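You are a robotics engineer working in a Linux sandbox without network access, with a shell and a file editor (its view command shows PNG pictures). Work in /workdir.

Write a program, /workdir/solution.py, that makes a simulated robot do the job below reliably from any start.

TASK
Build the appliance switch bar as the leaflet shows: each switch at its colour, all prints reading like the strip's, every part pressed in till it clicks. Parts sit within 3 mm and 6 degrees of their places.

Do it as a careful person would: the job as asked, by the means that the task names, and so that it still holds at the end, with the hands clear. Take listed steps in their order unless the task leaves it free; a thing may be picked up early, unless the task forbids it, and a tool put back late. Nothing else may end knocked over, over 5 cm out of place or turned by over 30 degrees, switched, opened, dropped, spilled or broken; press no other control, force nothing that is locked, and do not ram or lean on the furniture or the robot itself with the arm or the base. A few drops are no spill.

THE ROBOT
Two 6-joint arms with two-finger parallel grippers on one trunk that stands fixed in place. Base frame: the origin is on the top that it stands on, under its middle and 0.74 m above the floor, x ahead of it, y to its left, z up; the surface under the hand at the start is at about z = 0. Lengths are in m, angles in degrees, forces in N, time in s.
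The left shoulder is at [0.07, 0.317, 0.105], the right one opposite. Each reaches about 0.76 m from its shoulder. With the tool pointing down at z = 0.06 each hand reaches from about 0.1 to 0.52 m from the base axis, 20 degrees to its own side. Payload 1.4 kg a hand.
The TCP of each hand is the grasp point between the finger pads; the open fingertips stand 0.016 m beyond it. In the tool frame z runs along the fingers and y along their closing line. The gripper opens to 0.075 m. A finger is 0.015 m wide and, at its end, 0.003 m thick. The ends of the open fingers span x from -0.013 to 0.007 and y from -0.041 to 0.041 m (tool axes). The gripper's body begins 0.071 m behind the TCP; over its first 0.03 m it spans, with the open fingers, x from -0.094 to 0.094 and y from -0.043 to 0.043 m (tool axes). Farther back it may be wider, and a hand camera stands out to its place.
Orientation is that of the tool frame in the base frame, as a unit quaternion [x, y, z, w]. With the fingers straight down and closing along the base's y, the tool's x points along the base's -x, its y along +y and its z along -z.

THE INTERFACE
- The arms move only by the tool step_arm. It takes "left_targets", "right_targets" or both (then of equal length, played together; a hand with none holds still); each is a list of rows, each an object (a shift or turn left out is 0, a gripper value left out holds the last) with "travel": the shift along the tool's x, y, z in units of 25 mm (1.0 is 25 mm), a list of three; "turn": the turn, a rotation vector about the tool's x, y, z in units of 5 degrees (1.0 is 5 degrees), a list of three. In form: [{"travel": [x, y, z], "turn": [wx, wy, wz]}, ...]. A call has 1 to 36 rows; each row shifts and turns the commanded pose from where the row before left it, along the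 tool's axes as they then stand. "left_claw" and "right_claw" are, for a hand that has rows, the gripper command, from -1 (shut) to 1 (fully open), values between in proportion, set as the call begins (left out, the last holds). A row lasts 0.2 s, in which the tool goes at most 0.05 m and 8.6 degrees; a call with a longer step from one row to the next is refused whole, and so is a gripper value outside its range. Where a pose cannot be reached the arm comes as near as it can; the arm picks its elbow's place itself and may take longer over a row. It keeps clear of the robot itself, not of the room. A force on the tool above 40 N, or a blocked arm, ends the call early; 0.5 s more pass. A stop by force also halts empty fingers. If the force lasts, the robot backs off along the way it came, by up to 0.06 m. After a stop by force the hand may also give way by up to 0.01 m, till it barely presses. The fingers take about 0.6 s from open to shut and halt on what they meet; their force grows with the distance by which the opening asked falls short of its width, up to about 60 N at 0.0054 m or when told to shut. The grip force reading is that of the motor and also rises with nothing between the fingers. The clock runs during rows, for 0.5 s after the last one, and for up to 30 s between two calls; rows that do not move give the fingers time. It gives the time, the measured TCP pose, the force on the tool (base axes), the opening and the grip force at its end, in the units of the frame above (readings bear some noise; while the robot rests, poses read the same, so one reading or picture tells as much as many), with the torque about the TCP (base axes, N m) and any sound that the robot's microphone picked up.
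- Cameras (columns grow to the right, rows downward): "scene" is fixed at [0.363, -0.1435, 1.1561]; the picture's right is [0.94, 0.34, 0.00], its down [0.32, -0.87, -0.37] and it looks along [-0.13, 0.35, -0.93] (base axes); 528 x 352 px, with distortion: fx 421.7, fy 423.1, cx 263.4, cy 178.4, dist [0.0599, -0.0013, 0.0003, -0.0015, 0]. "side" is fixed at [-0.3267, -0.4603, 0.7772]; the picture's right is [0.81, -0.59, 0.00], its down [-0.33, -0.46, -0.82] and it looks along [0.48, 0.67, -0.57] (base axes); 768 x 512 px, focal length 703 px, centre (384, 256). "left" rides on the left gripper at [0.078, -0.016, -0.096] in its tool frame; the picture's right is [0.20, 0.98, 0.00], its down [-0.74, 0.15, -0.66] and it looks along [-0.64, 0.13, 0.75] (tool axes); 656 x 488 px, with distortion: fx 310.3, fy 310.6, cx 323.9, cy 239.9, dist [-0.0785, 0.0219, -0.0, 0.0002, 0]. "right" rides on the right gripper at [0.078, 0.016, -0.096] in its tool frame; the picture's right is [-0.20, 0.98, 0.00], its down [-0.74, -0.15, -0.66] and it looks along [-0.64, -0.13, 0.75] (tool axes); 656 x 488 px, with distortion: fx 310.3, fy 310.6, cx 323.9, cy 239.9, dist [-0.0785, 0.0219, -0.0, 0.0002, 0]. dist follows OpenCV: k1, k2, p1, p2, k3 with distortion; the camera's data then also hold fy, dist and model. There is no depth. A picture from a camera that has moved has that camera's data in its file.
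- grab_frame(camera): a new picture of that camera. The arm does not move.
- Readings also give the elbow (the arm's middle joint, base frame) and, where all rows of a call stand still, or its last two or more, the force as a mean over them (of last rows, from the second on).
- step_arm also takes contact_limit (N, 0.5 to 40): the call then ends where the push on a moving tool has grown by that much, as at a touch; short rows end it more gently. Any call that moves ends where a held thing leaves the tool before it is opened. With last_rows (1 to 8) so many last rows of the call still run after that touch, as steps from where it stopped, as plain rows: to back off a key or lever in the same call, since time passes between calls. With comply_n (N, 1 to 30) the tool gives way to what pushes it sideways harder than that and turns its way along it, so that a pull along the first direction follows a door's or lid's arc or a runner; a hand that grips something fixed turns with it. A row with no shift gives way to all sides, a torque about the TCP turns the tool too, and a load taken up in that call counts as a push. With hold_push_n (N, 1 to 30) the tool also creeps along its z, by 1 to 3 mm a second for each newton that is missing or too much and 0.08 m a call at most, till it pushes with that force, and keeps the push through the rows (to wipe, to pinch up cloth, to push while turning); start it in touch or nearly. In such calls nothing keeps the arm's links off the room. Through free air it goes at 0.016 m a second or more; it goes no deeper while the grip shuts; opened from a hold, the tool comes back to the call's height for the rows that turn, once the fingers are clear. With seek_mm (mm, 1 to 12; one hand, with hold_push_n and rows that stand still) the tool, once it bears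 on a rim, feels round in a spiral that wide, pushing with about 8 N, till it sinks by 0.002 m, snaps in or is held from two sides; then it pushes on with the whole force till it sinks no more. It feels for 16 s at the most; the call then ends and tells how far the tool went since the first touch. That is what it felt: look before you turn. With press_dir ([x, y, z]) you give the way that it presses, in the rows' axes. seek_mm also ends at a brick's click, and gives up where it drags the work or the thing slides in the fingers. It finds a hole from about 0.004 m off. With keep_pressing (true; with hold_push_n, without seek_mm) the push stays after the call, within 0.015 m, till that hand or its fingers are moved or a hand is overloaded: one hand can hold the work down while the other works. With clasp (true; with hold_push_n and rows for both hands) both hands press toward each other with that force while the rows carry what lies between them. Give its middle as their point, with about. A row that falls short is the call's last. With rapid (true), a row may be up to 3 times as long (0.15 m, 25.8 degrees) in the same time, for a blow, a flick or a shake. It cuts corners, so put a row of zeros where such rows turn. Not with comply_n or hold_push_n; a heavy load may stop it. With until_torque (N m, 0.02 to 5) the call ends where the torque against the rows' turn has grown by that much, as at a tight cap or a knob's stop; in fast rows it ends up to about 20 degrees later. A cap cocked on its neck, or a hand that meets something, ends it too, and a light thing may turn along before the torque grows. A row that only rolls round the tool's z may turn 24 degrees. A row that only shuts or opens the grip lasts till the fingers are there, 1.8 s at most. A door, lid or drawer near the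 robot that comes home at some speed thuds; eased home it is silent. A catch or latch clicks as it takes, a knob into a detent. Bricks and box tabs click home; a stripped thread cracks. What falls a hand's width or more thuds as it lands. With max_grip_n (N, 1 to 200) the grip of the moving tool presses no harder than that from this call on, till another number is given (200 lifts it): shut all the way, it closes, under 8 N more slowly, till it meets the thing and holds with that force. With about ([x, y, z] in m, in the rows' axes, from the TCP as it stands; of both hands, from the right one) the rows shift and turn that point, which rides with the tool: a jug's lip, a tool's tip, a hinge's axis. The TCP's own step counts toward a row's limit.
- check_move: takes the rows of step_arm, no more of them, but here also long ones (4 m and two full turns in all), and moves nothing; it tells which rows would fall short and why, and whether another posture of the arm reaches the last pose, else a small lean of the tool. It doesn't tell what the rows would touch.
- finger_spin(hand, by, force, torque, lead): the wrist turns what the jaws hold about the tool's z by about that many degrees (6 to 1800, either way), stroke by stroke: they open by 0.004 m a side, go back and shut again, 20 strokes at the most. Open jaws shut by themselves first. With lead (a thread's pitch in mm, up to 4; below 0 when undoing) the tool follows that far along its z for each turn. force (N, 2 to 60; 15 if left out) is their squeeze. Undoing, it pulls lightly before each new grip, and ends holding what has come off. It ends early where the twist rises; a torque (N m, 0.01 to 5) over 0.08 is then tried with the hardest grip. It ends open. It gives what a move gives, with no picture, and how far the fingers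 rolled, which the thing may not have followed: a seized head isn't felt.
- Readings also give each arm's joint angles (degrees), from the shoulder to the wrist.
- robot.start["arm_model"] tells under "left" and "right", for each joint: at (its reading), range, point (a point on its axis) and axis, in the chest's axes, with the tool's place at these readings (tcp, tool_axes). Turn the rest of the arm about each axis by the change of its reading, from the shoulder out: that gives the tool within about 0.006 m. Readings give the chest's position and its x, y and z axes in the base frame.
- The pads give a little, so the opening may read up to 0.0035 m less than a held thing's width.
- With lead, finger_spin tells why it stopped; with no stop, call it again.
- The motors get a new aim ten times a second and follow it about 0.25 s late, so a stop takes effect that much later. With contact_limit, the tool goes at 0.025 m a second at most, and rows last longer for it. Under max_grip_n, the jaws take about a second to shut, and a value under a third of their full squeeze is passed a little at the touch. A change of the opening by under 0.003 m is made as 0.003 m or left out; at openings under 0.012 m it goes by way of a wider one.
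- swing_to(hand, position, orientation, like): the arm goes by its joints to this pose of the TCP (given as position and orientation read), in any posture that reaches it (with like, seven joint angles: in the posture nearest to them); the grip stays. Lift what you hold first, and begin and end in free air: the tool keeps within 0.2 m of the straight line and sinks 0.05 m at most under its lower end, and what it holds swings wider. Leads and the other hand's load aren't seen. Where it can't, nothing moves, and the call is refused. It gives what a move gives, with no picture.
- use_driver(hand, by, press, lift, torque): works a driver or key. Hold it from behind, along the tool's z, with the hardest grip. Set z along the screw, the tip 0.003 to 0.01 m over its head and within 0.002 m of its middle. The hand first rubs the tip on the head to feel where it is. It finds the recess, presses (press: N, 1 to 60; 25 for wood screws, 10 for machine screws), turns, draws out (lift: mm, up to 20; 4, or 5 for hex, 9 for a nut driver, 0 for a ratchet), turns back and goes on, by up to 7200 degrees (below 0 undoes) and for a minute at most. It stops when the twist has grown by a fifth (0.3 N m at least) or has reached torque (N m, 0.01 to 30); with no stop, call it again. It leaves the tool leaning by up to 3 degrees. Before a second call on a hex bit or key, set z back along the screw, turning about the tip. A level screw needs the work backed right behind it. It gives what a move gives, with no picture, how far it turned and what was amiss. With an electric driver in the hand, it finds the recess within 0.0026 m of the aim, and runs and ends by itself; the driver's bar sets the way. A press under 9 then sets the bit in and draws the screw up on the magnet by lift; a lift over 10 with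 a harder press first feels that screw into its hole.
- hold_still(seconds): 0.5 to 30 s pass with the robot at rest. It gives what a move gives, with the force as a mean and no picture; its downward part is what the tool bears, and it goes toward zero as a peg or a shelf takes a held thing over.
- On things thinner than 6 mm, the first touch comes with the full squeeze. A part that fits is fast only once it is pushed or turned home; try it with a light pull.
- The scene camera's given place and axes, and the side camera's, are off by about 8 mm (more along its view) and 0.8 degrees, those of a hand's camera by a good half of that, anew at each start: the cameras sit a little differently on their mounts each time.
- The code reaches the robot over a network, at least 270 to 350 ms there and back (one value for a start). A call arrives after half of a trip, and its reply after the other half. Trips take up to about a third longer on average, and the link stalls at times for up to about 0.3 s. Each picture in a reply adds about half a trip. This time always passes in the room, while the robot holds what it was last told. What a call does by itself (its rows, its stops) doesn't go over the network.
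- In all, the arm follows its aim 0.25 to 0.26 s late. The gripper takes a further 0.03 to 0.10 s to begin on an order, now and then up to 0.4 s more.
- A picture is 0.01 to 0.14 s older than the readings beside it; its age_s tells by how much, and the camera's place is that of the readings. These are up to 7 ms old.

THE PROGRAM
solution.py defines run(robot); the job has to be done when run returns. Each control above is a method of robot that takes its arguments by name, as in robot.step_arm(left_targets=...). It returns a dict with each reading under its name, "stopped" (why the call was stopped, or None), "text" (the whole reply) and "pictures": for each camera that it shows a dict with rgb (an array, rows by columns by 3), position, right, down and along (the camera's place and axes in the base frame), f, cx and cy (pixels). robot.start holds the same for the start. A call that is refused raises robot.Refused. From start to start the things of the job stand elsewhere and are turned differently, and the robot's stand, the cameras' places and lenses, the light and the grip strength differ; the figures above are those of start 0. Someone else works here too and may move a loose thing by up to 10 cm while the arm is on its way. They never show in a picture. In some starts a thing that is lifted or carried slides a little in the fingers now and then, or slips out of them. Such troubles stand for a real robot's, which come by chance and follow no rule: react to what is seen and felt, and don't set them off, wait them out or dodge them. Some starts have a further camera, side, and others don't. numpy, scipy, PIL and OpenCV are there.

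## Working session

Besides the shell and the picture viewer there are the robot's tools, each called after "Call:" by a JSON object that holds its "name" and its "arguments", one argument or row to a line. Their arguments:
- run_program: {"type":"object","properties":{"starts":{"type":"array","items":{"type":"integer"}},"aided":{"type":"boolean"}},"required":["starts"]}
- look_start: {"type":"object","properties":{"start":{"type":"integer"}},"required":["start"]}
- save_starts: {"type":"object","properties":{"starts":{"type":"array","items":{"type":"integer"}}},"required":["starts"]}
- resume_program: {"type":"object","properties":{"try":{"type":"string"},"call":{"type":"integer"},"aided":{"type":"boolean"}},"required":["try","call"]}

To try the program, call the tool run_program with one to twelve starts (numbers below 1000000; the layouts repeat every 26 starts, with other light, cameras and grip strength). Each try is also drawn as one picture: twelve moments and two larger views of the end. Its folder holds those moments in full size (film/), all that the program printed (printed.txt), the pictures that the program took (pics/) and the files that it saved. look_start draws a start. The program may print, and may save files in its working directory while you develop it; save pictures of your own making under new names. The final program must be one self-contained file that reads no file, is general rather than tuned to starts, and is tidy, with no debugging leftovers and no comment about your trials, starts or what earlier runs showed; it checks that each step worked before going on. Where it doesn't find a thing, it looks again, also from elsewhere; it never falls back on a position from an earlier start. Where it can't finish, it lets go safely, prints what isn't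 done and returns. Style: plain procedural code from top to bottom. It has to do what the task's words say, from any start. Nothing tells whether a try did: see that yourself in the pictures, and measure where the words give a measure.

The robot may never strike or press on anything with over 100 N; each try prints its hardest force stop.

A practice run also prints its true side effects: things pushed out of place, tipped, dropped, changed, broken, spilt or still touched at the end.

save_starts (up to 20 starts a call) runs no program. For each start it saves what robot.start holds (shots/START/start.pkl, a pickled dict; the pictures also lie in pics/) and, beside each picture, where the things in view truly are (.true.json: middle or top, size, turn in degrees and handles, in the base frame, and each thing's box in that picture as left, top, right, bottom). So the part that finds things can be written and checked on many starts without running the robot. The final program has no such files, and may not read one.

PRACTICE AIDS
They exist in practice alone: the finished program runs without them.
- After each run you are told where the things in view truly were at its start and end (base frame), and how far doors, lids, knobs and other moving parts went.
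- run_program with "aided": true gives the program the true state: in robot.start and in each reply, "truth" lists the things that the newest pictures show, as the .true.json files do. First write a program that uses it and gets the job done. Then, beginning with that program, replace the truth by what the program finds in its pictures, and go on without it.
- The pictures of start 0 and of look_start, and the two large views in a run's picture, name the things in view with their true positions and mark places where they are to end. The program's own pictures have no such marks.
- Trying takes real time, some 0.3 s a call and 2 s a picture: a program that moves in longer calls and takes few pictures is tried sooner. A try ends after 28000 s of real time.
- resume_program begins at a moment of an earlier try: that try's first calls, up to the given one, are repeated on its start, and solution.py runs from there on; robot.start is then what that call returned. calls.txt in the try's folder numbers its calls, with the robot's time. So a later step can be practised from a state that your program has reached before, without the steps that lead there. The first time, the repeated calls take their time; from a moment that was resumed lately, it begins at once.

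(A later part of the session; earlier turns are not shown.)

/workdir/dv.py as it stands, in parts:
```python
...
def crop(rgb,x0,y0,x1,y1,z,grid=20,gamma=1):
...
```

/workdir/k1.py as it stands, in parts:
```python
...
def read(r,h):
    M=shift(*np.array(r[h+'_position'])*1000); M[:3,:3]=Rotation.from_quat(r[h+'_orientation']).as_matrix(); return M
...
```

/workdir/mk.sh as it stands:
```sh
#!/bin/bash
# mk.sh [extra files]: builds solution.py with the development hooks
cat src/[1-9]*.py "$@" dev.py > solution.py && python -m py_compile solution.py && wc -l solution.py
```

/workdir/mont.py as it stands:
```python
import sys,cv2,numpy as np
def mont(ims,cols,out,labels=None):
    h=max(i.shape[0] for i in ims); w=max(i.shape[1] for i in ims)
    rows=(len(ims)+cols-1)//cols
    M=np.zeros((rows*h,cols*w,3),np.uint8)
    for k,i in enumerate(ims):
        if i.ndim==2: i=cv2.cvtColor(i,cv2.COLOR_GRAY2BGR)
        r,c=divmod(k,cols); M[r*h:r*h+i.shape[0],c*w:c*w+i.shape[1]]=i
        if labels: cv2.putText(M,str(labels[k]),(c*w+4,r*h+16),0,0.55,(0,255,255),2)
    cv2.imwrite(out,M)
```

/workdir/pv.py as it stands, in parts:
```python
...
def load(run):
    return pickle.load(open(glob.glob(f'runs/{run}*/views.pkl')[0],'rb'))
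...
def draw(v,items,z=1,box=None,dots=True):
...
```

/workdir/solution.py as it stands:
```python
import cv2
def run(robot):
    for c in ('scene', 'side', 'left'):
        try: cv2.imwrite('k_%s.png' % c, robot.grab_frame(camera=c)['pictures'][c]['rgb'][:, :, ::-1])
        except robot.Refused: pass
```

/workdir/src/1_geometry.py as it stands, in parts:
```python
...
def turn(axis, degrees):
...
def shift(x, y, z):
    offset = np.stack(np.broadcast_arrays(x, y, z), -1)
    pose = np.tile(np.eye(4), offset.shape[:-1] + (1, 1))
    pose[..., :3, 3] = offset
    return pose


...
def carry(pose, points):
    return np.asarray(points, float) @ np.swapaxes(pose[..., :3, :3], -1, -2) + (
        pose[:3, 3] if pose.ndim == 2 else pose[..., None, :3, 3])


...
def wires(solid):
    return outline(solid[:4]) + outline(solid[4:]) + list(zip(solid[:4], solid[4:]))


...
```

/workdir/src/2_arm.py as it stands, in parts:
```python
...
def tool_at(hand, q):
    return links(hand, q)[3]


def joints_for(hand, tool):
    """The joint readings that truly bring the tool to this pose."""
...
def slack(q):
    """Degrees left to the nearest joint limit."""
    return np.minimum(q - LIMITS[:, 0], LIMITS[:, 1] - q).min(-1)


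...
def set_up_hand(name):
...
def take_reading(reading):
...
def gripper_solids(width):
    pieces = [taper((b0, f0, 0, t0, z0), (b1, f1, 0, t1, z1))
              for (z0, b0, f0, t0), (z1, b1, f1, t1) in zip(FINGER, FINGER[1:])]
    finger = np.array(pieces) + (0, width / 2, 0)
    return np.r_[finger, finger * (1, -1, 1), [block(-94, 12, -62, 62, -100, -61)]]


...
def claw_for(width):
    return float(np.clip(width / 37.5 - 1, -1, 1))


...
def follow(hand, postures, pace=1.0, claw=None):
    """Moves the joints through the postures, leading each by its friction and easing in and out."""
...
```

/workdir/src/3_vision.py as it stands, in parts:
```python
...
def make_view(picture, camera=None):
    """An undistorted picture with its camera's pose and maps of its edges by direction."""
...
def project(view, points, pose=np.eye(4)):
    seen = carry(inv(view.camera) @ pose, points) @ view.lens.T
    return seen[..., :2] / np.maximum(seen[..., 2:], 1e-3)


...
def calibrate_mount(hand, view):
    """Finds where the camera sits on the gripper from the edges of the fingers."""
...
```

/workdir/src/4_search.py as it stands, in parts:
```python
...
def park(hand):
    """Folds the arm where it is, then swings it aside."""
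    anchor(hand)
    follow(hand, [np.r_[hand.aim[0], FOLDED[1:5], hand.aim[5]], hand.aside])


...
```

```bash
cd /workdir; cat src/7_job.py dev.py; cat ed.py rs.py fn.sh sm.py
```

```text
# ---------------------------------------------------------------- the job

def next_part(seats):
    """The handiest loose part for one of the open seats, and that seat's index."""
    held = [hand.held for hand in job.hands.values() if hand.held is not None]
    for unread in (False, True):
        pairs = [(norm(part.pose[:3, 3] - seat[:3, 3]) + 200 * part.failures - 500 * (part.pose[2, 2] > 0.9), k, part)
                 for part in held or job.parts if not part.fitted for k, (kind, seat) in enumerate(seats)
                 if part.kind == ("module" if unread and kind in MODULES else kind)]
        if pairs:
            return min(pairs, key=lambda pair: pair[0])[1:]
    return (0, held[0]) if held else None


def find_part(seats):
    """Like next_part, but looks round, and doubts colours that were read from afar, till there is one."""
    for _ in range(3):
        if explore(lambda: next_part(seats) is not None):
            return next_part(seats)
        for part in job.parts:
            if part.kind in MODULES and part.colour_seen < 1200:
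                part.kind, part.colour_seen = "module", 1200
    return None


def recover(hand):
    """After trouble: rises clear and, if the part has left the fingers, looks for it."""
    for _ in range(3):
        try:
            set_fingers(hand, 0 if hand.held else hand.width)
            place = tool_at(hand, hand.q)[:3, 3]
            if hand.held is None or hand.width > hand.grasp.width - 9:
                return rise(hand)
            forget(hand.held)
            hand.held, count = None, len(job.parts)
            rise(hand)
            set_fingers(hand, 75)
            notice(look(hand))
            return explore(lambda: len(job.parts) > count, place)
        except Trouble as trouble:
            dbg('TROUBLE in recovery', trouble)
            continue


def count_fitted():
    return sum(bool(part.fitted) for part in job.parts)


def press_home():
    """Presses the fitted parts, the latest first, till each has been heard to click and none to come loose."""
    fitted = sorted((part for part in job.parts if part.fitted), key=lambda part: -part.fitted)
    for along in (0, 70, -70):
        for part in fitted[:1 + 3 * (along != 0)]:
            if job.clicks < len(fitted):
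                try:
                    dbg('PRESS', part.kind, along)
                    press(part, along * (part.kind in FRAMES))
                except Trouble as trouble:
                    dbg('TROUBLE', trouble)
                    continue
    if job.clicks < len(fitted):
        print("Not done: the %s is in its place, but no click was heard." % fitted[0].kind)
    job.clicks = len(fitted)


def take(part, plan):
    """Picks the part up, or makes that easier if it can't be done as it lies."""
    hand, grasp = choose_grasp(part, plan)
    if hand is not None:
        dbg('PICK', part.kind, 'at', part.pose[:3, 3], hand.name, 'cost', grasp.cost, 'from', -grasp.tool[:3, 2], 'x', grasp.tool[:3, 0])
        return pick_up(hand, part, grasp)
    part.failures += 1
    dbg('NOGRASP', part.kind, part.pose[:3, 3], part.failures)
    if part.failures > 2:
        drag(part)


def bring(hand, plan, kind):
    """Brings the held part to its seat, or else to where it can be taken better."""
    part = hand.held
    place = choose_place(hand, plan, part.kind == kind and (kind not in MODULES or part.print_seen) and hand.misfits < 2)
    if place is None:
        dbg('PUT BACK')
        part.failures += 1
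        return put_back(hand)
    pose, count = plan.poses[place], count_fitted()
    dbg('PLACE', part.kind, pose[:3, 3], pose[2, :3], plan.is_seat[place], part.print_seen)
    if not plan.is_seat[place]:
        return set_down(hand, pose)
    insert(hand, pose, count + 1)
    if job.clicks <= count and not is_in_seat(hand, part, pose):
        raise Trouble("the part is not in its seat")
    part.pose, part.fitted = pose, count + 1
    press_home()


def fill(seats):
    """Fits a part to each of the seats, given as (kind, pose), and takes those off the list."""
    for _ in range(20 * len(seats)):
        part = None
        try:
            found = find_part(seats)
            if found is None:
                break
            index, part = found
            kind, seat = seats[index]
            plan = make_plan(part, seat)
            if all(hand.held is None for hand in job.hands.values()):
                take(part, plan)
            for hand in job.hands.values():
                if hand.held is part:
                    bring(hand, plan, kind)
        except Trouble as trouble:
            dbg('TROUBLE', trouble)
            if part is not None:
                part.failures += 1
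            for hand in job.hands.values():
                if hand.held is not None or np.abs(hand.q - hand.aside).max() > 5:
                    recover(hand)
        if part is not None and part.fitted:
            del seats[index]
        if not seats:
            return
    raise Trouble("no %s could be fitted" % seats[0][0])


def switch_slots():
    """The slot of each colour, as the strip shows."""
    hand = job.hands["left"]
    for x in (-60, 60, 0, -90, 90, None):
        votes = np.array([[seen.count(colour) for seen in job.strip] for colour in COLOURS])
        slots = votes.argmax(1)
        if len(set(slots)) == len(COLOURS) and (votes.max(1) > 2 * (votes.sum(1) - votes.max(1)) + 1).all():
            return slots
        if x is not None and reach_any(hand, job.random.permutation(viewpoints(hand, (x, -42, 18), (170, 210))[:30])):
            look(hand)
    raise Trouble("the strip could not be read")


def leave():
    """Sets down whatever is still held and takes the hands clear."""
    for hand in job.hands.values():
        for _ in range(4):
            try:
                if hand.held is not None:
                    put_back(hand)
                if np.abs(hand.q - hand.aside).max() > 5:
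                    rise(hand)
                    travel(hand, hand.aside, 75)
            except Trouble:
                recover(hand)


def run(robot):
    to_do = ["grommets", "grid frame", "switches", "fuses", "face plate"]
    try:
        get_ready(robot)
        explore(lambda: len(job.parts) >= 12)
        slots, top = switch_slots(), BOX_TOP + 8.8
        dbg(slots, [''.join(v[0] for v in votes) for votes in job.strip]); _parts()
        for seats in ([("grommet", shift(x, 0, FLOOR)) for x in (-60, 60)],
                      [("grid", shift(0, 0, BOX_TOP + 0.6))],
                      [(colour, shift(SLOTS[slot], 0, top)) for colour, slot in zip(COLOURS, slots)],
                      [("fuse", shift(x, 0, top)) for x in np.delete(SLOTS, slots)],
                      [("plate", shift(0, 0, top))]):
            fill(seats)
            del to_do[0]
    except Trouble as trouble:
        print("Not done, as %s: %s." % (trouble, ", ".join(to_do)))
    leave()


# ==== development hooks (not part of the final program)
import pickle as _pk, time as _tm, traceback as _tb, copy as _cp, atexit as _ax
np.set_printoptions(suppress=True, linewidth=200, precision=1)
_LOG = []; _TXT = open('dev.txt', 'w'); _N = [0]
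def dbg(*a):
    print('[%d %.0fs v%d]' % (_N[0], job.reading['time'] if job.reading else 0, len(_LOG) - 1), *a, file=_TXT, flush=True)
class _Spy:
    def __init__(s, r): s._r = r; s.start = r.start; s.Refused = r.Refused
    def __getattr__(s, k):
        def f(**kw):
            _N[0] += 1; r = getattr(s._r, k)(**kw)
            if k == 'grab_frame': s.pic = r['pictures'][kw['camera']]
            elif k == 'check_move': pass
            else:
                known = ('time', 'left_', 'right_', 'chest', 'left joints', 'right joints')
                extra = [l for l in r['text'].split('\n') if l and not l.startswith(known)]
                if extra or r['stopped']: dbg('  REPLY', k, r['stopped'], '|', extra, [x for x in r if not x.startswith(known) and x not in ('text', 'stopped', 'pictures')])
            return r
        return f
_look = look
def look(hand):
    v = _look(hand); p = dict(job.robot.pic); p['rgb'] = cv2.imencode('.png', p['rgb'])[1]
    _LOG.append(dict(pic=p, tool=v.tool, camera=v.camera, placed=v.placed, doubt=v.doubt, screens=v.screens, hand=_cp.copy(hand), hands={k: _cp.copy(h) for k, h in job.hands.items()},
                     parts=[_cp.copy(x) for x in job.parts], held=[x is hand.held for x in job.parts], call=_N[0], bias=v.bias, clicks=job.clicks, strip=_cp.deepcopy(job.strip)))
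    dbg('look', hand.name, 'at', v.tool[:3, 3], 'q', hand.q.round(), 'placed' if v.placed else 'doubt %s' % v.doubt, 'bias', untwist(v.bias))
    return v
def _parts():
    for p in job.parts: dbg('   part', p.kind, p.pose[:3, 3], 'z', p.pose[:3, 2], 'y', p.pose[:3, 1], 'score %.2f' % p.score, 'col %d' % p.colour_seen, p.print_seen, 'FITTED' if p.fitted else '')
_run = run
def run(robot):
    t = _tm.time()
    try: _run(_Spy(robot))
    except Exception:
        dbg(_tb.format_exc()); print(_tb.format_exc()[-500:])
    finally:
        _parts(); dbg('real time %.0f cpu %.0f' % (_tm.time() - t, _tm.process_time())); _pk.dump(_LOG, open('views.pkl', 'wb'))
def sub(f,a,b,n=1):
    f={'G':'src/1_geometry.py','A':'src/2_arm.py','V':'src/3_vision.py','S':'src/4_search.py','P':'src/5_planning.py','H':'src/6_handling.py','J':'src/7_job.py'}.get(f,f)
    s=open(f).read(); assert s.count(a)>=1,(f,a); open(f,'w').write(s.replace(a,b,n))
def cut(f,a,b,new):
    f={'G':'src/1_geometry.py','A':'src/2_arm.py','V':'src/3_vision.py','S':'src/4_search.py','P':'src/5_planning.py','H':'src/6_handling.py','J':'src/7_job.py'}.get(f,f)
    s=open(f).read(); i=s.index(a); j=s.index(b,i+1) if b else len(s); open(f,'w').write(s[:i]+new+s[j:])
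# rs.py RUN view extra.py : solution.py that takes up the state stored with that view
import sys,pickle,glob,base64,zlib,subprocess
run,k,extra=sys.argv[1],int(sys.argv[2]),sys.argv[3]
e=pickle.load(open(glob.glob(f'runs/{run}/views.pkl')[0],'rb'))[k]
blob=base64.b64encode(zlib.compress(pickle.dumps({x:e.get(x) for x in ('hands','parts','held','clicks','strip')}|{'name':e['hand'].name}))).decode()
open('_rs.py','w').write(f'''
def take_up(robot):
    import base64, zlib
    e = _pk.loads(zlib.decompress(base64.b64decode("{blob}")))
    job.robot, job.hands, job.parts = robot, e['hands'], e['parts']
    job.clicks = e['clicks'] if e['clicks'] is not None else sum(bool(p.fitted) for p in job.parts)
    job.strip = e['strip'] or job.strip
    for p, h in zip(job.parts, e['held']):
        if h: job.hands[e['name']].held = p
    for h in job.hands.values():
        h.anchored = False
        if not hasattr(h,'aside'): h.aside = np.r_[75*(h.side>0),FOLDED[1:]]
    take_reading(robot.hold_still(seconds=0.5))
    return job.hands[e['name']]
'''+open(extra).read())
subprocess.run(['./mk.sh','_rs.py']); print('resume at call',e['call'])
f () 
{ 
    awk -v a=$2 -v b=$3 '{ if (match($0,/ v[0-9]+\]/)) { v=substr($0,RSTART+2,RLENGTH-3)+0; if (v>=a && v<=b) print } }' runs/$1/dev.txt | grep -vE "${4:-look|   part}" | cut -c1-${5:-120}
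}
# sm.py RUN : one line of events a start
import sys,glob,re,collections
for d in sorted(sum((glob.glob(f'runs/{a}*') for a in sys.argv[1:]),[])):
    out=[];last=None;n=0
    for l in open(d+'/dev.txt'):
        m=re.match(r'\[(\d+) (\d+)s v(-?\d+)\] *(.*)',l)
        if not m:
            if 'Error' in l: out.append(l.strip())
            continue
        t=m[4];e=None
        if t.startswith('TROUBLE'): e='!'+('slip' if 'left the tool' in t else t[8:].replace('the part ','').replace('the ','')[:22])
        elif t.startswith('FITTED'): e=t.split()[1][:3].upper()+('' if t.split()[2]==t.split()[4] else '?')
        elif t.startswith('NOGRASP'): e='nograsp'
        elif t.startswith('PUT BACK'): e='putback'
        elif t.startswith('PRESS'): e='press'
        elif t.startswith('SEEK'): e='seek'
        elif t.startswith('refit False'): e='lost'
        elif t.startswith('PICK'): e='.'
        elif 'pop' in t and 'heard' in t: e='POP'
        elif t.startswith('real'): e=' '+t
        if e=='.': out.append('.'); last=None
        elif e and e==last: n+=1; out[-1]=re.sub(r'(x\d+)?(@\d+ )$',r'x%d\2'%n,out[-1])
        elif e: out.append(e+('@'+m[3] if e[0] in '!nlpP' and e!='PLA' else '')+' '); last=e; n=1
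    s=''.join(out); print(d[5:],s if len(s)<900 else s[:600]+' ... '+s[-250:])
```

View /workdir/runs/023_start0/k_side.png

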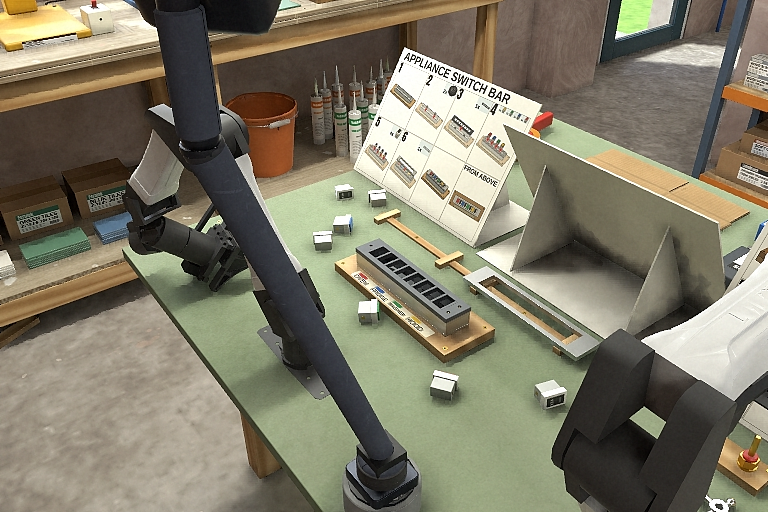

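View /workdir/runs/024_start23/k_scene.png

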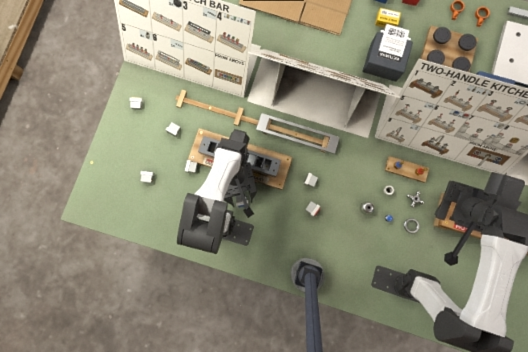

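```bash
cd /workdir; python -c "
from PIL import Image
a=Image.open('runs/023_start0/k_side.png').crop((100,150,330,330)).resize((920,720),Image.LANCZOS)
b=Image.open('runs/024_start23/k_side.png'); print(b.size)
b=b.crop((230,200,460,380)).resize((920,720),Image.LANCZOS)
c=Image.new('RGB',(1840,720)); c.paste(a,(0,0)); c.paste(b,(920,0)); 
import numpy as np
c=Image.fromarray((255*(np.array(c)/255.)**0.6).astype('uint8')); c.save('v/a.png')"; cat runs/023_start0/printed.txt runs/024_start23/printed.txt | head -30; . ./fn.sh; f 020_start0 37 39 "   part" 200;  f 020_start23 26 29 "   part" 200 | head -30
```

```text
(768, 512)
[172 294s v37] look left at [-259.8 -143.7   72.8] q [ 64.   5. 111.  63.  -2.  75.] placed bias [ 0.4  0.4  0.3 -0.   0.1 -0.1]
[172 294s v37]   hold 0.82 0.84 n 151 w 37.0 [-0.   0.  -0.1 -0.2 -0.2  0. ]
[173 296s v37]   down [-0.1 -1.1 -0.4] [0.4, 0.3, 2.9]
[175 300s v37] PICK yellow at [-260.5 -141.4   11.7] left cost 1 from [ 0.6 -0.   0.8] x [ 0.8  0.  -0.6]
[178 314s v38] look left at [-263.9 -173.8   63.7] q [109.  27. 109.  73.  40. -50.] placed bias [-0.7 -0.5 -0.4 -0.1 -0.1 -0.1]
[178 314s v38]   refit True 0.89 yellow [-0.5 -0.9 -1.3  0.2 -0.4 -0.3]
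[179 317s v38]   arrive [-2.8 -4.  12.8] dq [ 0.8 -1.1 -1.5  3.1  0.4  0.2] q [107.  29. 113.  64.  42. -54.] gap [13.2] [-6.3, -2.1, 12.3]
[179 317s v38] TROUBLE the fingers did not get round the part
[181 321s v38] PICK yellow at [-259.4 -140.3   11. ] left cost 0 from [ 0.7 -0.   0.7] x [ 0.7  0.  -0.7]
[184 330s v39] look left at [-263.8 -169.8   65.6] q [107.  22. 111.  70.  37. -56.] placed bias [ 0.4 -0.4 -0.3 -0.1  0.2  0.1]
[184 330s v39]   refit True 0.85 yellow [ 0.   0.2 -0.4 -0.2  0.3 -0.3]
[185 333s v39]   arrive [0.6 1.1 0.1] dq [-0.2 -0.2  0.2 -0.1  0.  -0.4] q [104.  25. 117.  58.  38. -59.] gap [9.3] [-2.4, 0.8, 3.0]
[189 338s v39]   grip [0.3 0.  0.7] w 36.6 of 38 60.0
[119 175s v26] look left at [  43.7 -126.2   70.7] q [  5. -14. 135.  75.   9. -25.] placed bias [ 0.7  0.1  0.1 -0.2  0.   0.1]
[119 175s v26]   refit True 0.89 blue [ 1.1 -1.4  1.6  0.4  0.2  0.5]
[120 178s v26]   arrive [0.3 1.4 8.2] dq [-0.1 -0.7 -1.6  2.3  0.1  0.1] q [  4. -12. 142.  66.  10. -26.] gap [7.9] [-1.0, 1.3, 15.3]
[120 178s v26] TROUBLE the fingers did not get round the part
[122 182s v26] PICK blue at [  49.3 -133.    11.5] left cost 1 from [ 1.  -0.  -0.2] x [0.2 0.  1. ]
[125 188s v27] look left at [  45.1 -127.9   72.6] q [  6. -14. 135.  76.  10. -25.] placed bias [ 0.2  0.4 -0.1 -0.1 -0.1 -0.1]
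[125 188s v27]   refit True 0.87 blue [-0.1 -0.1 -0.   0.1  0.  -0.1]
[126 190s v27]   arrive [-0.5 -0.1  8.3] dq [ 0.2 -1.  -1.4  2.4 -0.   0.4] q [  5. -12. 142.  66.  10. -26.] gap [7.5] [-1.1, 4.7, 14.1]
[126 190s v27] TROUBLE the fingers did not get round the part
[128 194s v27] PICK blue at [  49.3 -133.    11.4] left cost 8 from [ 1.  -0.  -0.2] x [0.2 0.  1. ]
[131 203s v28] look left at [  44.6 -127.    74.2] q [  6. -14. 134.  76.  10. -25.] placed bias [ 0.5  0.   0.1 -0.1 -0.   0.1]
[131 203s v28]   refit True 0.92 blue [-0.  -0.  -0.   0.   0.1  0. ]
[132 205s v28]   arrive [-0.2  0.5  6.6] dq [-0.1 -0.6 -1.2  1.9 -0.1 -0.1] q [  4. -12. 142.  66.  10. -27.] gap [8.1] [-0.5, 2.5, 10.7]
[134 207s v28] TROUBLE the fingers did not get round the part
[136 211s v28] PICK blue at [  49.3 -132.9   11.3] left cost 1 from [ 1.  -0.  -0.2] x [0.2 0.  1. ]
[139 220s v29] look left at [  46.3 -127.7   72.1] q [  6. -15. 135.  76.  10. -26.] placed bias [ 0.2  0.1 -0.1  0.   0.  -0.1]
[139 220s v29]   refit True 0.90 blue [0.  0.  0.  0.1 0.1 0. ]
[140 223s v29]   arrive [-0.3  0.8  8.4] dq [ 0.2 -0.9 -1.5  2.4  0.1  0.1] q [  5. -12. 142.  66.  10. -26.] gap [8.] [-1.2, 4.4, 14.9]
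[140 223s v29] TROUBLE the fingers did not get round the part
[142 226s v29] PICK blue at [  49.3 -133.    11.3] left cost 8 from [ 1.  -0.  -0.2] x [0.2 0.  1. ]
```

View /workdir/v/a.png

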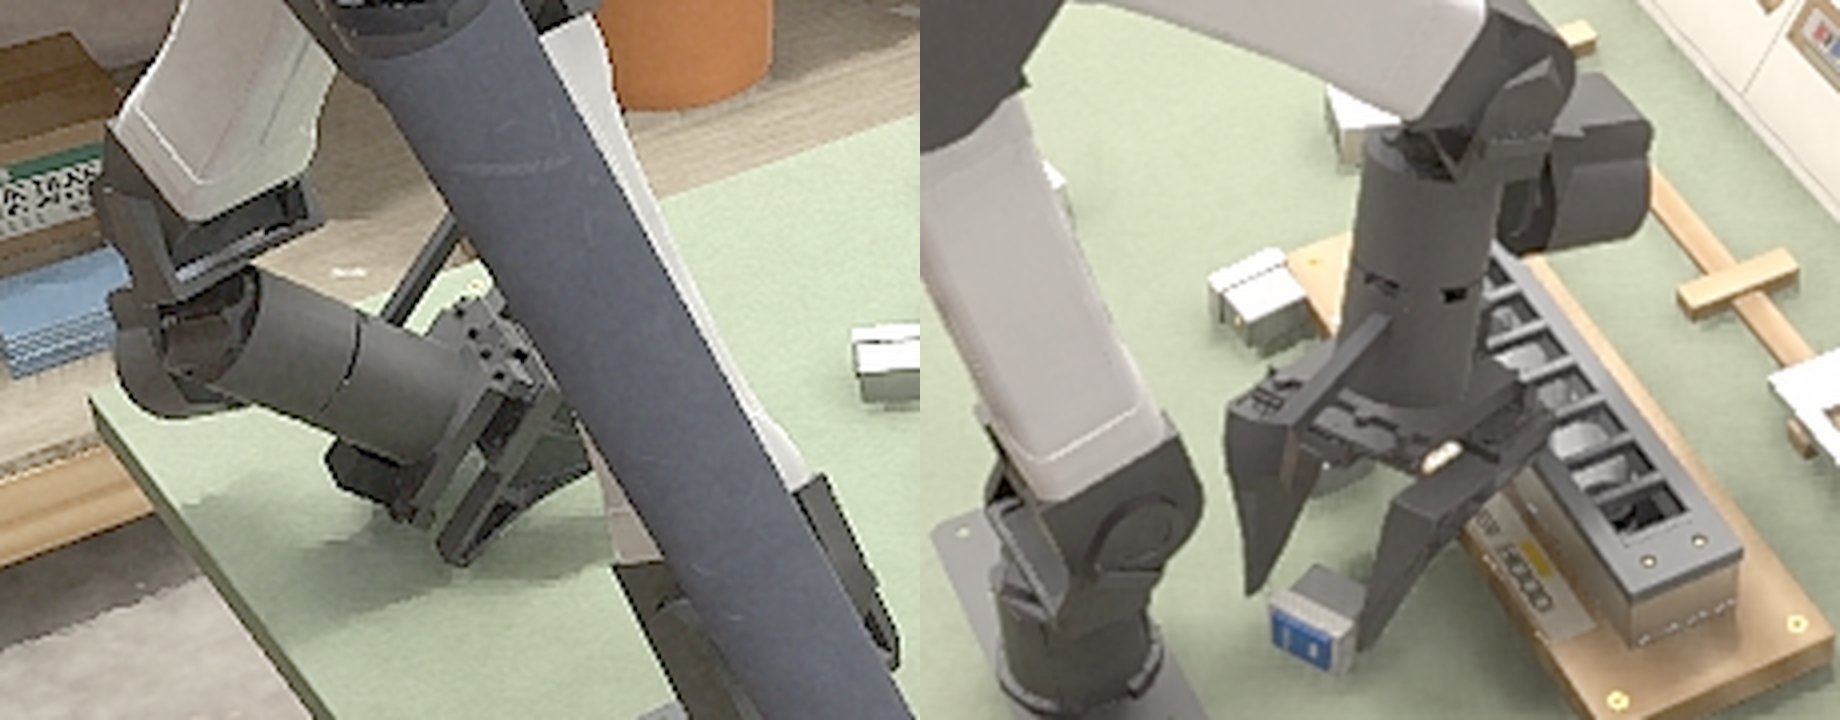

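```bash
cd /workdir; cat pv.py pg.py | head -40; grep -h -B0 "arrive" runs/02[0]_*/dev.txt | awk '{print}' | python -c "
import sys,re
for l in sys.stdin:
    n=[float(x) for x in re.findall(r'-?\d+\.\d*',l.split('arrive')[1])]
    if n[2]>2.5: print(l.strip()[:170])
" | awk 'NR%3==1' | head -40
```

```text
import sys,pickle,glob
exec(''.join(open(f).read() for f in sorted(glob.glob('src/[1-9]*.py'))))
from mont import mont
np.set_printoptions(suppress=True,linewidth=200,precision=2)
def load(run):
    return pickle.load(open(glob.glob(f'runs/{run}*/views.pkl')[0],'rb'))
def restore(L,k,parts_from=None):
    e=L[k]; p=dict(e['pic']); p['rgb']=cv2.imdecode(p['rgb'],1)
    v=make_view(p,e['camera']); v.tool=e['tool']; v.placed=e['placed']; v.doubt=e['doubt']; v.screens=e['screens']; v.bias=e['bias']
    [setattr(h,'aside',np.r_[75*(h.side>0),FOLDED[1:]]) for h in e['hands'].values()]
    job.hands=e['hands']; v.hand=job.hands[e['hand'].name]
    job.parts=L[k if parts_from is None else parts_from]['parts']
    for x,h in zip(job.parts,e['held']):
        if h and parts_from is None: v.hand.held=x
    return v
def draw(v,items,z=1,box=None,dots=True):
    im=np.clip(v.rgb[:,:,::-1],0,255).astype(np.uint8)
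    x0,y0,x1,y1=box or (0,0,*v.size)
    im=cv2.resize(im[y0:y1,x0:x1],None,fx=z,fy=z,interpolation=cv2.INTER_CUBIC)
    for shape,pose in items:
        pts,_=visible_edges(v,shape,pose)
        for x,y in project(v,pts,pose):
            cv2.circle(im,(int(round((x-x0+.5)*z-.5)),int(round((y-y0+.5)*z-.5))),0 if z<3 else 1,(255,0,255),-1)
    return im
def around(v,pt,r):
    x,y=project(v,[pt])[0].astype(int); x=int(np.clip(x,r,v.size[0]-r)); y=int(np.clip(y,r,v.size[1]-r)); return (x-r,y-r,x+r,y+r)
if __name__=='__main__':
    L=load(sys.argv[1]); ims=[]; ks=[int(a) for a in sys.argv[2:]]
    for k in ks:
        v=restore(L,k); items=[(SHAPES[p.kind],v.tool@v.hand.grip if p is v.hand.held else p.pose) for p in job.parts]
        ims.append(draw(v,items+[(BAR,np.eye(4))] if len(ks)<3 else [],1 if len(ks)>1 else 2))
    mont(ims,min(len(ks),2 if len(ks)<5 else 3),'v/a.png',ks)
exec(open("pv.py").read().split("if __name__")[0])
L=load(sys.argv[1]); ims=[]; ks=[int(a) for a in sys.argv[2:]]
for k in ks:
    v=restore(L,k); v.rgb=255*(v.rgb/255)**.55; p=v.hand.held; pose=v.tool@v.hand.grip
    hole=make_shape(drum(1,0,1),sum((outline(circle(x,0,21.8,10)) for x in (-60,60)),[]),4); hole.planes=None
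    ims.append(draw(v,[(SHAPES[p.kind],pose),(hole,np.eye(4))],3,around(v,pose[:3,3]-(0,0,6),62)))
mont(ims,min(4,len(ims)),'v/a.png',ks)Traceback (most recent call last):
  File "<string>", line 4, in <module>
    n=[float(x) for x in re.findall(r'-?\d+\.\d*',l.split('arrive')[1])]
                                                  ~~~~~~~~~~~~~~~~~^^^
IndexError: list index out of range
```

```bash
cd /workdir; for d in runs/020_*; do echo $d; grep "arrive" $d/dev.txt | python -c "
import sys,re
k=0
for l in sys.stdin:
    n=[float(x) for x in re.findall(r'-?\d+\.\d*',l.split('arrive')[1])]
    if n[2]>2.5 and k<4: print(l.strip()[:170]); k+=1
"; done
```

```text
runs/020_start0
[142 227s v32]   arrive [ 1.3 -2.7  6.4] dq [ 0.5 -0.8 -1.4  2.9 -0.1  0.7] q [ 75. -29. 150.  33.  27.  46.] gap [5.4] [-0.4, 0.2, 0.7]
[149 241s v33]   arrive [ 1.9 -3.2  6.7] dq [ 0.7 -1.  -1.3  3.   0.1  0.5] q [ 75. -29. 150.  33.  27.  46.] gap [4.5] [-0.4, -0.4, 1.8]
[159 269s v34]   arrive [ 1.1 -2.9  6.7] dq [ 0.9 -0.7 -1.5  3.   0.5  0.8] q [ 75. -29. 150.  33.  27.  46.] gap [4.6] [-1.7, 0.0, 1.6]
[179 317s v38]   arrive [-2.8 -4.  12.8] dq [ 0.8 -1.1 -1.5  3.1  0.4  0.2] q [107.  29. 113.  64.  42. -54.] gap [13.2] [-6.3, -2.1, 12.3]
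runs/020_start14
runs/020_start18
runs/020_start19
[331 589s v70]   arrive [-3.8 -0.3 12.7] dq [ 0.2 -1.  -1.8  3.3  0.1 -0.1] q [ 89.  28. 118.  77.  31. -25.] gap [9.6] [-6.0, 4.8, 11.0]
runs/020_start2
[796 1237s v153]   arrive [-1.2  2.2  9. ] dq [ 0.8 -0.3 -1.8  3.  -0.2  0.8] q [-51.  -8. 138.  63.  16. -48.] gap [20.2] [1.5, 0.2, 0.7]
runs/020_start20
[442 704s v89]   arrive [0.5 3.9 7.4] dq [ 0.2 -0.6 -1.1  1.1 -0.1  0.1] q [-28.  31. 100.  59.  36. -69.] gap [14.4] [1.5, 2.1, 8.3]
[680 1066s v135]   arrive [-1.9  1.4  8.8] dq [ 0.3 -1.  -0.9  1.9 -0.3  0.4] q [-28.  31. 101.  59.  36. -70.] gap [14.5] [-0.4, 2.5, 7.3]
[689 1101s v137]   arrive [-1.4  0.6  7.2] dq [ 0.1 -0.8 -0.8  1.7 -0.4  0.3] q [-28.  30. 101.  59.  35. -70.] gap [14.2] [1.0, 1.9, 6.9]
[695 1118s v138]   arrive [-1.3  1.8  7.4] dq [ 0.4 -0.8 -0.6  1.3 -0.  -0. ] q [-28.  30. 101.  59.  35. -71.] gap [14.3] [1.1, 0.9, 6.6]
runs/020_start22
[669 1092s v143]   arrive [ 1.  -0.5  7.3] dq [ 0.  -0.8 -0.2  0.7  0.   0. ] q [ 77.  48.  60.  37. -16. -22.] gap [7.6] [0.2, -0.3, 0.7]
runs/020_start23
[120 178s v26]   arrive [0.3 1.4 8.2] dq [-0.1 -0.7 -1.6  2.3  0.1  0.1] q [  4. -12. 142.  66.  10. -26.] gap [7.9] [-1.0, 1.3, 15.3]
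[126 190s v27]   arrive [-0.5 -0.1  8.3] dq [ 0.2 -1.  -1.4  2.4 -0.   0.4] q [  5. -12. 142.  66.  10. -26.] gap [7.5] [-1.1, 4.7, 14.1]
[132 205s v28]   arrive [-0.2  0.5  6.6] dq [-0.1 -0.6 -1.2  1.9 -0.1 -0.1] q [  4. -12. 142.  66.  10. -27.] gap [8.1] [-0.5, 2.5, 10.7]
[140 223s v29]   arrive [-0.3  0.8  8.4] dq [ 0.2 -0.9 -1.5  2.4  0.1  0.1] q [  5. -12. 142.  66.  10. -26.] gap [8.] [-1.2, 4.4, 14.9]
runs/020_start24
runs/020_start5
runs/020_start7
[381 635s v80]   arrive [-0.3 -2.5  9.7] dq [ 0.5 -1.4 -0.2  1.6  0.3 -0.8] q [ 80.  30. 106.  49.  42. -89.] gap [2.] [-2.7, 1.6, 6.3]
runs/020_start9
```

```bash
cd /workdir; cat > x9.py <<'E'
def run(robot):
    job.robot, job.reading = robot, robot.start
    for name in ("left", "right"):
        set_up_hand(name)
    take_reading(robot.start)
    L, R = job.hands['left'], job.hands['right']
    for hand in (L, R):
        calibrate_mount(hand, make_view(robot.start["pictures"][hand.name])); park(hand)
    out = []
    ql = np.array([-65, 0, 80, 100, 0, 0.0]); follow(L, [ql])
    T = tool_at(L, ql); target = carry(T, (-44, 0, -50))
    best = None
    for az in range(40, 140, 10):
        for roll in range(0, 360, 15):
            d = np.array([np.cos(np.radians(az)), np.sin(np.radians(az)), 0])
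            cam = shift(*(target - 260 * d)) @ turn('z', az) @ turn('y', 90) @ turn('z', roll)
            q = joints_for(R, cam @ inv(R.mount))
            if best is None or slack(q) > best[0]: best = (slack(q), q, az)
    print(best); follow(R, [best[1]])
    for j6, w in ((0, 54), (45, 54), (90, 54), (-45, 54), (-90, 54), (-90, 75), (-90, 0), (90, 0)):
        q = ql.copy(); q[5] = j6 + (best[2] - 115) * -1 * 0
        follow(L, [q], claw=claw_for(w)); job.robot.hold_still(seconds=1); take_reading(job.robot.hold_still(seconds=0.5))
        p = job.robot.grab_frame(camera='right')['pictures']['right']
        out.append((p, tool_at(L, L.q), tool_at(R, R.q) @ R.mount, L.width))
    import pickle; pickle.dump(out, open('grip.pkl', 'wb'))
E
./mk.sh x9.py
```

```text
1714 solution.py
```

Call:
{"name": "run_program", "arguments": {
  "starts": [0]
}}

```text
start 0: the program ran to its end; ended at 12 s after 5 calls; force stops 0; side effects: none; picture: runs/025_start0/film.png
truly, at the start (base frame, m): cable grommet middle [0.185, 0.033, 0.008], turned 79.0 degrees; cable grommet middle [0.432, -0.024, 0.008], turned 90.0 degrees; grid frame middle [0.42, 0.465, 0.017], turned -90.0 degrees; red oven switch module middle [0.191, 0.104, 0.012], turned -147.0 degrees; blue fridge switch module middle [0.323, 0.581, 0.012], turned 138.0 degrees; green washer switch module middle [0.203, 0.317, 0.012], turned 142.0 degrees; yellow hood switch module middle [0.181, 0.491, 0.012], turned 23.0 degrees; fuse module middle [0.257, 0.553, 0.012], turned -120.0 degrees; fuse module middle [0.4, 0.696, 0.012], turned 71.0 degrees; fuse module middle [0.306, -0.003, 0.012], turned 74.0 degrees; fuse module middle [0.442, 0.626, 0.012], turned -115.0 degrees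; clip-on face plate middle [0.42, 0.155, 0.017], turned -90.0 degrees; red tap valve middle [0.415, -0.25, 0.035], turned -90.0 degrees; cross handle middle [0.33, -0.265, 0.007], turned -100.0 degrees; blue tap valve middle [0.415, -0.18, 0.035], turned -90.0 degrees; spout bush middle [0.33, -0.175, 0.011], turned -90.0 degrees
truly, at the end (base frame, m): cable grommet middle [0.185, 0.033, 0.008], turned 79.0 degrees; cable grommet middle [0.432, -0.024, 0.008], turned 90.0 degrees; grid frame middle [0.42, 0.465, 0.017], turned -90.0 degrees; red oven switch module middle [0.191, 0.104, 0.012], turned -147.0 degrees; blue fridge switch module middle [0.323, 0.581, 0.012], turned 138.0 degrees; green washer switch module middle [0.203, 0.317, 0.012], turned 142.0 degrees; yellow hood switch module middle [0.181, 0.491, 0.012], turned 23.0 degrees; fuse module middle [0.257, 0.553, 0.012], turned -120.0 degrees; fuse module middle [0.4, 0.696, 0.012], turned 71.0 degrees; fuse module middle [0.306, -0.003, 0.012], turned 74.0 degrees; fuse module middle [0.442, 0.626, 0.012], turned -115.0 degrees; clip-on face plate middle [0.42, 0.155, 0.017], turned -90.0 degrees; pillar base ring middle [0.245, -0.275, 0.004], turned -90.0 degrees; cross handle middle [0.33, -0.265, 0.007], turned -100.0 degrees; blue index button middle [0.245, -0.2, 0.008], turned -90.0 degrees; spout bush middle [0.33, -0.175, 0.011], turned -90.0 degrees
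Traceback (most recent call last):
  File "solution.py", line 1710, in run
    try: _run(_Spy(robot))
         ~~~~^^^^^^^^^^^^^
  File "solution.py", line 1661, in run
    ql = np.array([-65, 0, 80, 100, 0, 0.0]); follow(L, [ql])
                                              ~~~~~~^^^^^^^^^
  File "solution.py", line 500, in follow
    raise Trouble("the arm fell short")
<run_path>.Trouble: the arm fell short
```

```bash
cd /workdir; sed -i 's/\[-65, 0, 80, 100, 0, 0.0\]/[-65, -5, 100, 85, 0, 0.0]/' x9.py; ./mk.sh x9.py
```

```text
1714 solution.py
```

Call:
{"name": "run_program", "arguments": {
  "starts": [0]
}}

```text
start 0: the program ran to its end; ended at 68 s after 38 calls; force stops 0; side effects: none; picture: runs/026_start0/film.png
truly, at the start (base frame, m): cable grommet middle [0.185, 0.033, 0.008], turned 79.0 degrees; cable grommet middle [0.432, -0.024, 0.008], turned 90.0 degrees; grid frame middle [0.42, 0.465, 0.017], turned -90.0 degrees; red oven switch module middle [0.191, 0.104, 0.012], turned -147.0 degrees; blue fridge switch module middle [0.323, 0.581, 0.012], turned 138.0 degrees; green washer switch module middle [0.203, 0.317, 0.012], turned 142.0 degrees; yellow hood switch module middle [0.181, 0.491, 0.012], turned 23.0 degrees; fuse module middle [0.257, 0.553, 0.012], turned -120.0 degrees; fuse module middle [0.4, 0.696, 0.012], turned 71.0 degrees; fuse module middle [0.306, -0.003, 0.012], turned 74.0 degrees; fuse module middle [0.442, 0.626, 0.012], turned -115.0 degrees; clip-on face plate middle [0.42, 0.155, 0.017], turned -90.0 degrees; red tap valve middle [0.415, -0.25, 0.035], turned -90.0 degrees; cross handle middle [0.33, -0.265, 0.007], turned -100.0 degrees; blue tap valve middle [0.415, -0.18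, 0.035], turned -90.0 degrees; spout bush middle [0.33, -0.175, 0.011], turned -90.0 degrees
truly, at the end (base frame, m): cable grommet middle [0.185, 0.033, 0.008], turned 79.0 degrees; cable grommet middle [0.432, -0.024, 0.008], turned 90.0 degrees; grid frame middle [0.42, 0.465, 0.017], turned -90.0 degrees; red oven switch module middle [0.191, 0.104, 0.012], turned -147.0 degrees; blue fridge switch module middle [0.323, 0.581, 0.012], turned 138.0 degrees; green washer switch module middle [0.203, 0.317, 0.012], turned 142.0 degrees; yellow hood switch module middle [0.181, 0.491, 0.012], turned 23.0 degrees; fuse module middle [0.257, 0.553, 0.012], turned -120.0 degrees; fuse module middle [0.4, 0.696, 0.012], turned 71.0 degrees; fuse module middle [0.306, -0.003, 0.012], turned 74.0 degrees; fuse module middle [0.442, 0.626, 0.012], turned -115.0 degrees; clip-on face plate middle [0.42, 0.155, 0.017], turned -90.0 degrees; valve shroud middle [0.255, -0.125, 0.017], turned -90.0 degrees; blue index button middle [0.245, -0.2, 0.008], turned -90.0 degrees; spout bush middle [0.33, -0.175, 0.011], turned -90.0 degrees; leaflet middle [0.576, 0.14, 0.133], turned 90.0 degrees
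(np.float64(46.54180455335325), array([ 91.2, -39.5, 126.2,  39.4,  14.4,  36.1]), 50)
```

```bash
cd /workdir; cat > t28.py <<'E'
exec(open("pv.py").read().split("if __name__")[0])
out=pickle.load(open('runs/026_start0/grip.pkl','rb')); ims=[]
for p,T,C,w in out[:6]:
    v=make_view(p,C); v.rgb=255*(v.rgb/255)**.55
    im=draw(v,[],2,(180,90,480,390))
    for s in gripper_solids(w):
        for a,b in wires(s):
            pa,pb=(project(v,[a,b],T)-(180,90))*2
            cv2.line(im,tuple(pa.astype(int)),tuple(pb.astype(int)),(255,0,255),1)
    ims.append(im)
mont(ims,3,'v/a.png',range(6))
E
python t28.py
```

```text
(no output)
```

View /workdir/v/a.png

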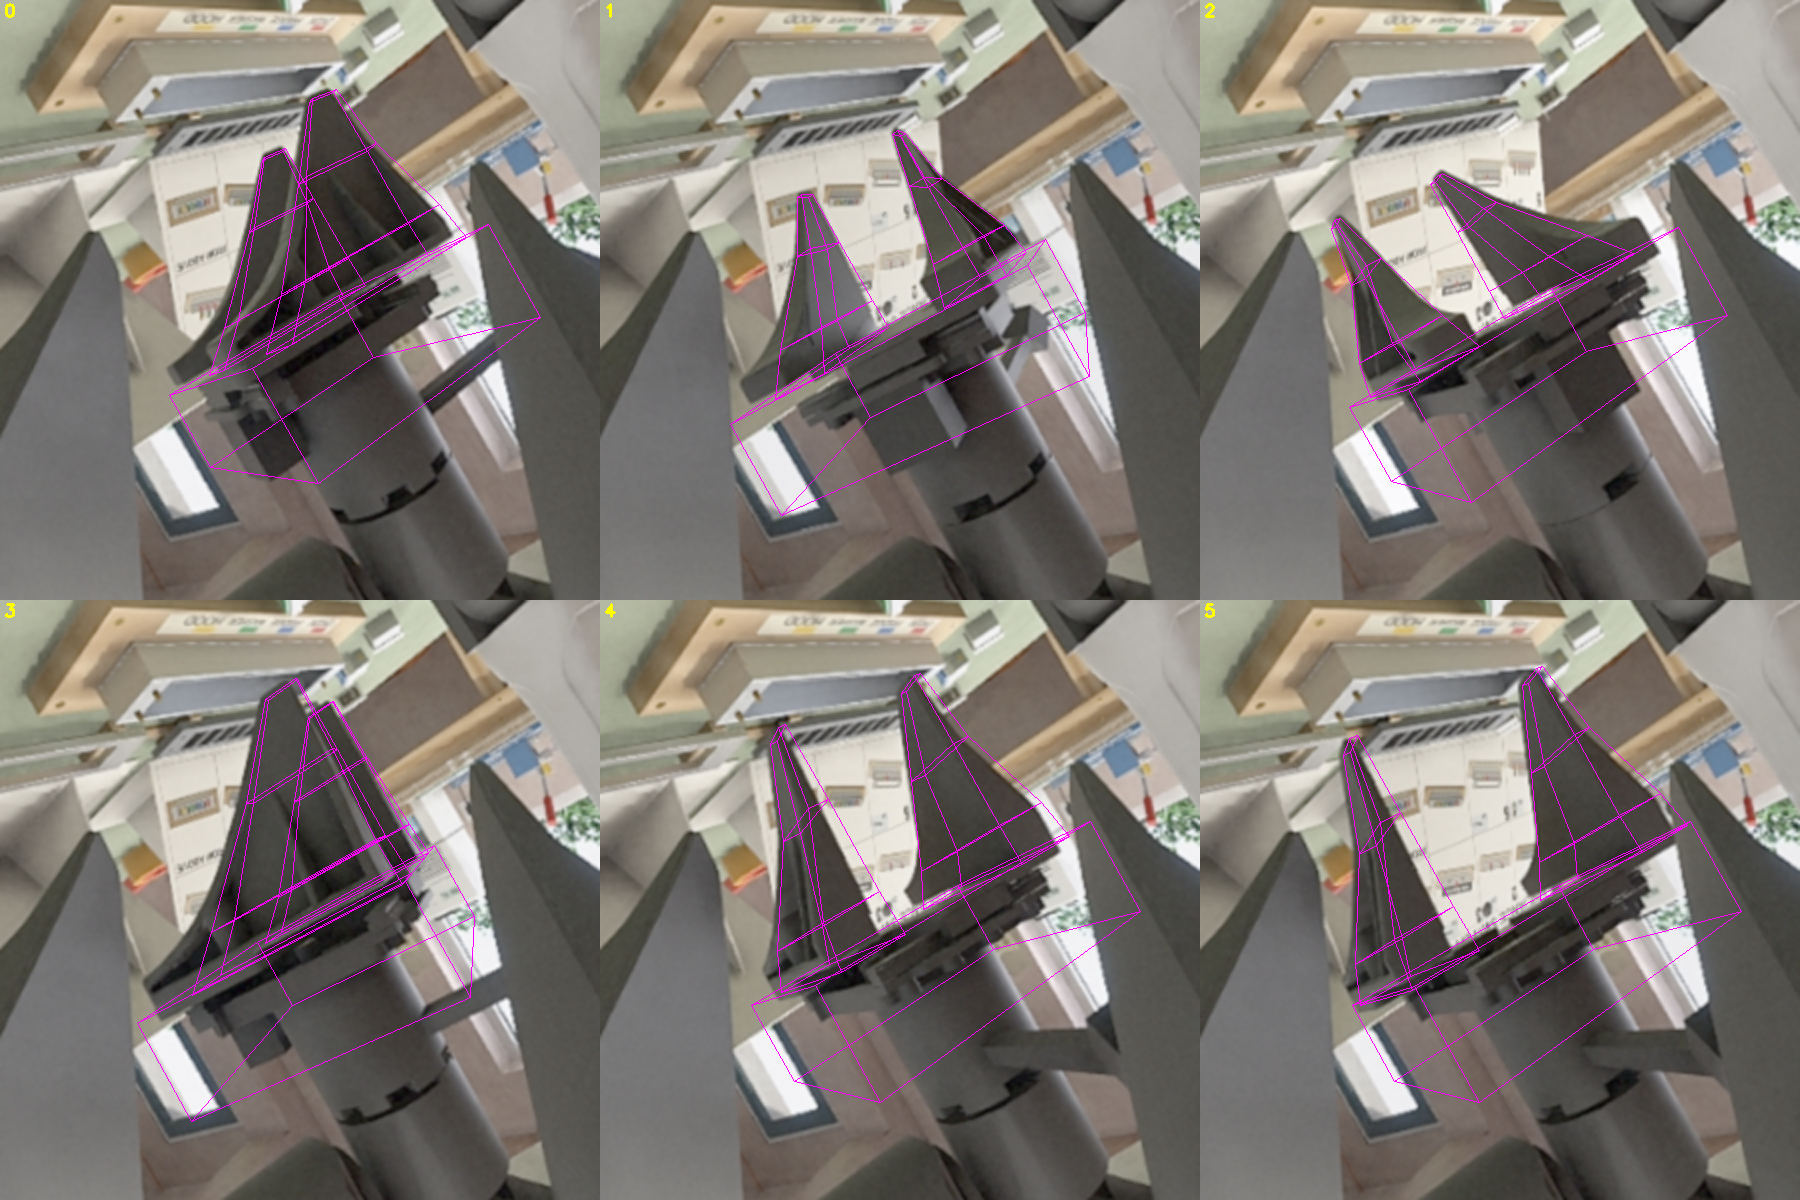

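```bash
cd /workdir; cat > t28.py <<'E'
exec(open("pv.py").read().split("if __name__")[0])
from scipy.optimize import least_squares
out=pickle.load(open('runs/026_start0/grip.pkl','rb'))
V=[make_view(p,C) for p,T,C,w in out]
def px(k,x,y): return np.array([(x-600*(k%3))/2+180,(y-600*(k//3))/2+90])
for name,obs in (('front of root corner',[(0,168,368,None),(1,741,380,None),(3,145,985,None),(2,1640,218,None),(4,767,972,None)]),
   ('back of root corner',[(0,178,386,None),(1,752,402,None),(3,156,1004,None),(2,1657,245,None),(4,779,995,None)])):
    import itertools
    res=[]
    for sg in itertools.product((-1,1),repeat=len(obs)):
        def r(p): return np.concatenate([project(V[k],[(p[0],s*(27+p[1]),p[2])],out[k][1])[0]-px(k,x,y) for (k,x,y,_),s in zip(obs,sg)])
        s=least_squares(r,[-90,10,-60]); res.append((s.cost,s.x,sg))
    for q in sorted(res,key=lambda q:q[0])[:3]: print(name,q)
E
python t28.py
```

```text
front of root corner (np.float64(4.574278788595555), array([-91.38, -76.91, -49.99]), (-1, -1, 1, 1, 1))
front of root corner (np.float64(4.574278788595661), array([-91.38,  22.91, -49.99]), (1, 1, -1, -1, -1))
front of root corner (np.float64(84.273652130909), array([-107.3 ,   11.03,  -49.71]), (-1, 1, -1, -1, -1))
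back of root corner (np.float64(20.146172385277673), array([-91.21, -77.45, -59.98]), (-1, -1, 1, 1, 1))
back of root corner (np.float64(20.146172385280014), array([-91.21,  23.45, -59.98]), (1, 1, -1, -1, -1))
back of root corner (np.float64(124.45805420167733), array([-107.36,   11.32,  -58.73]), (-1, 1, -1, -1, -1))
```

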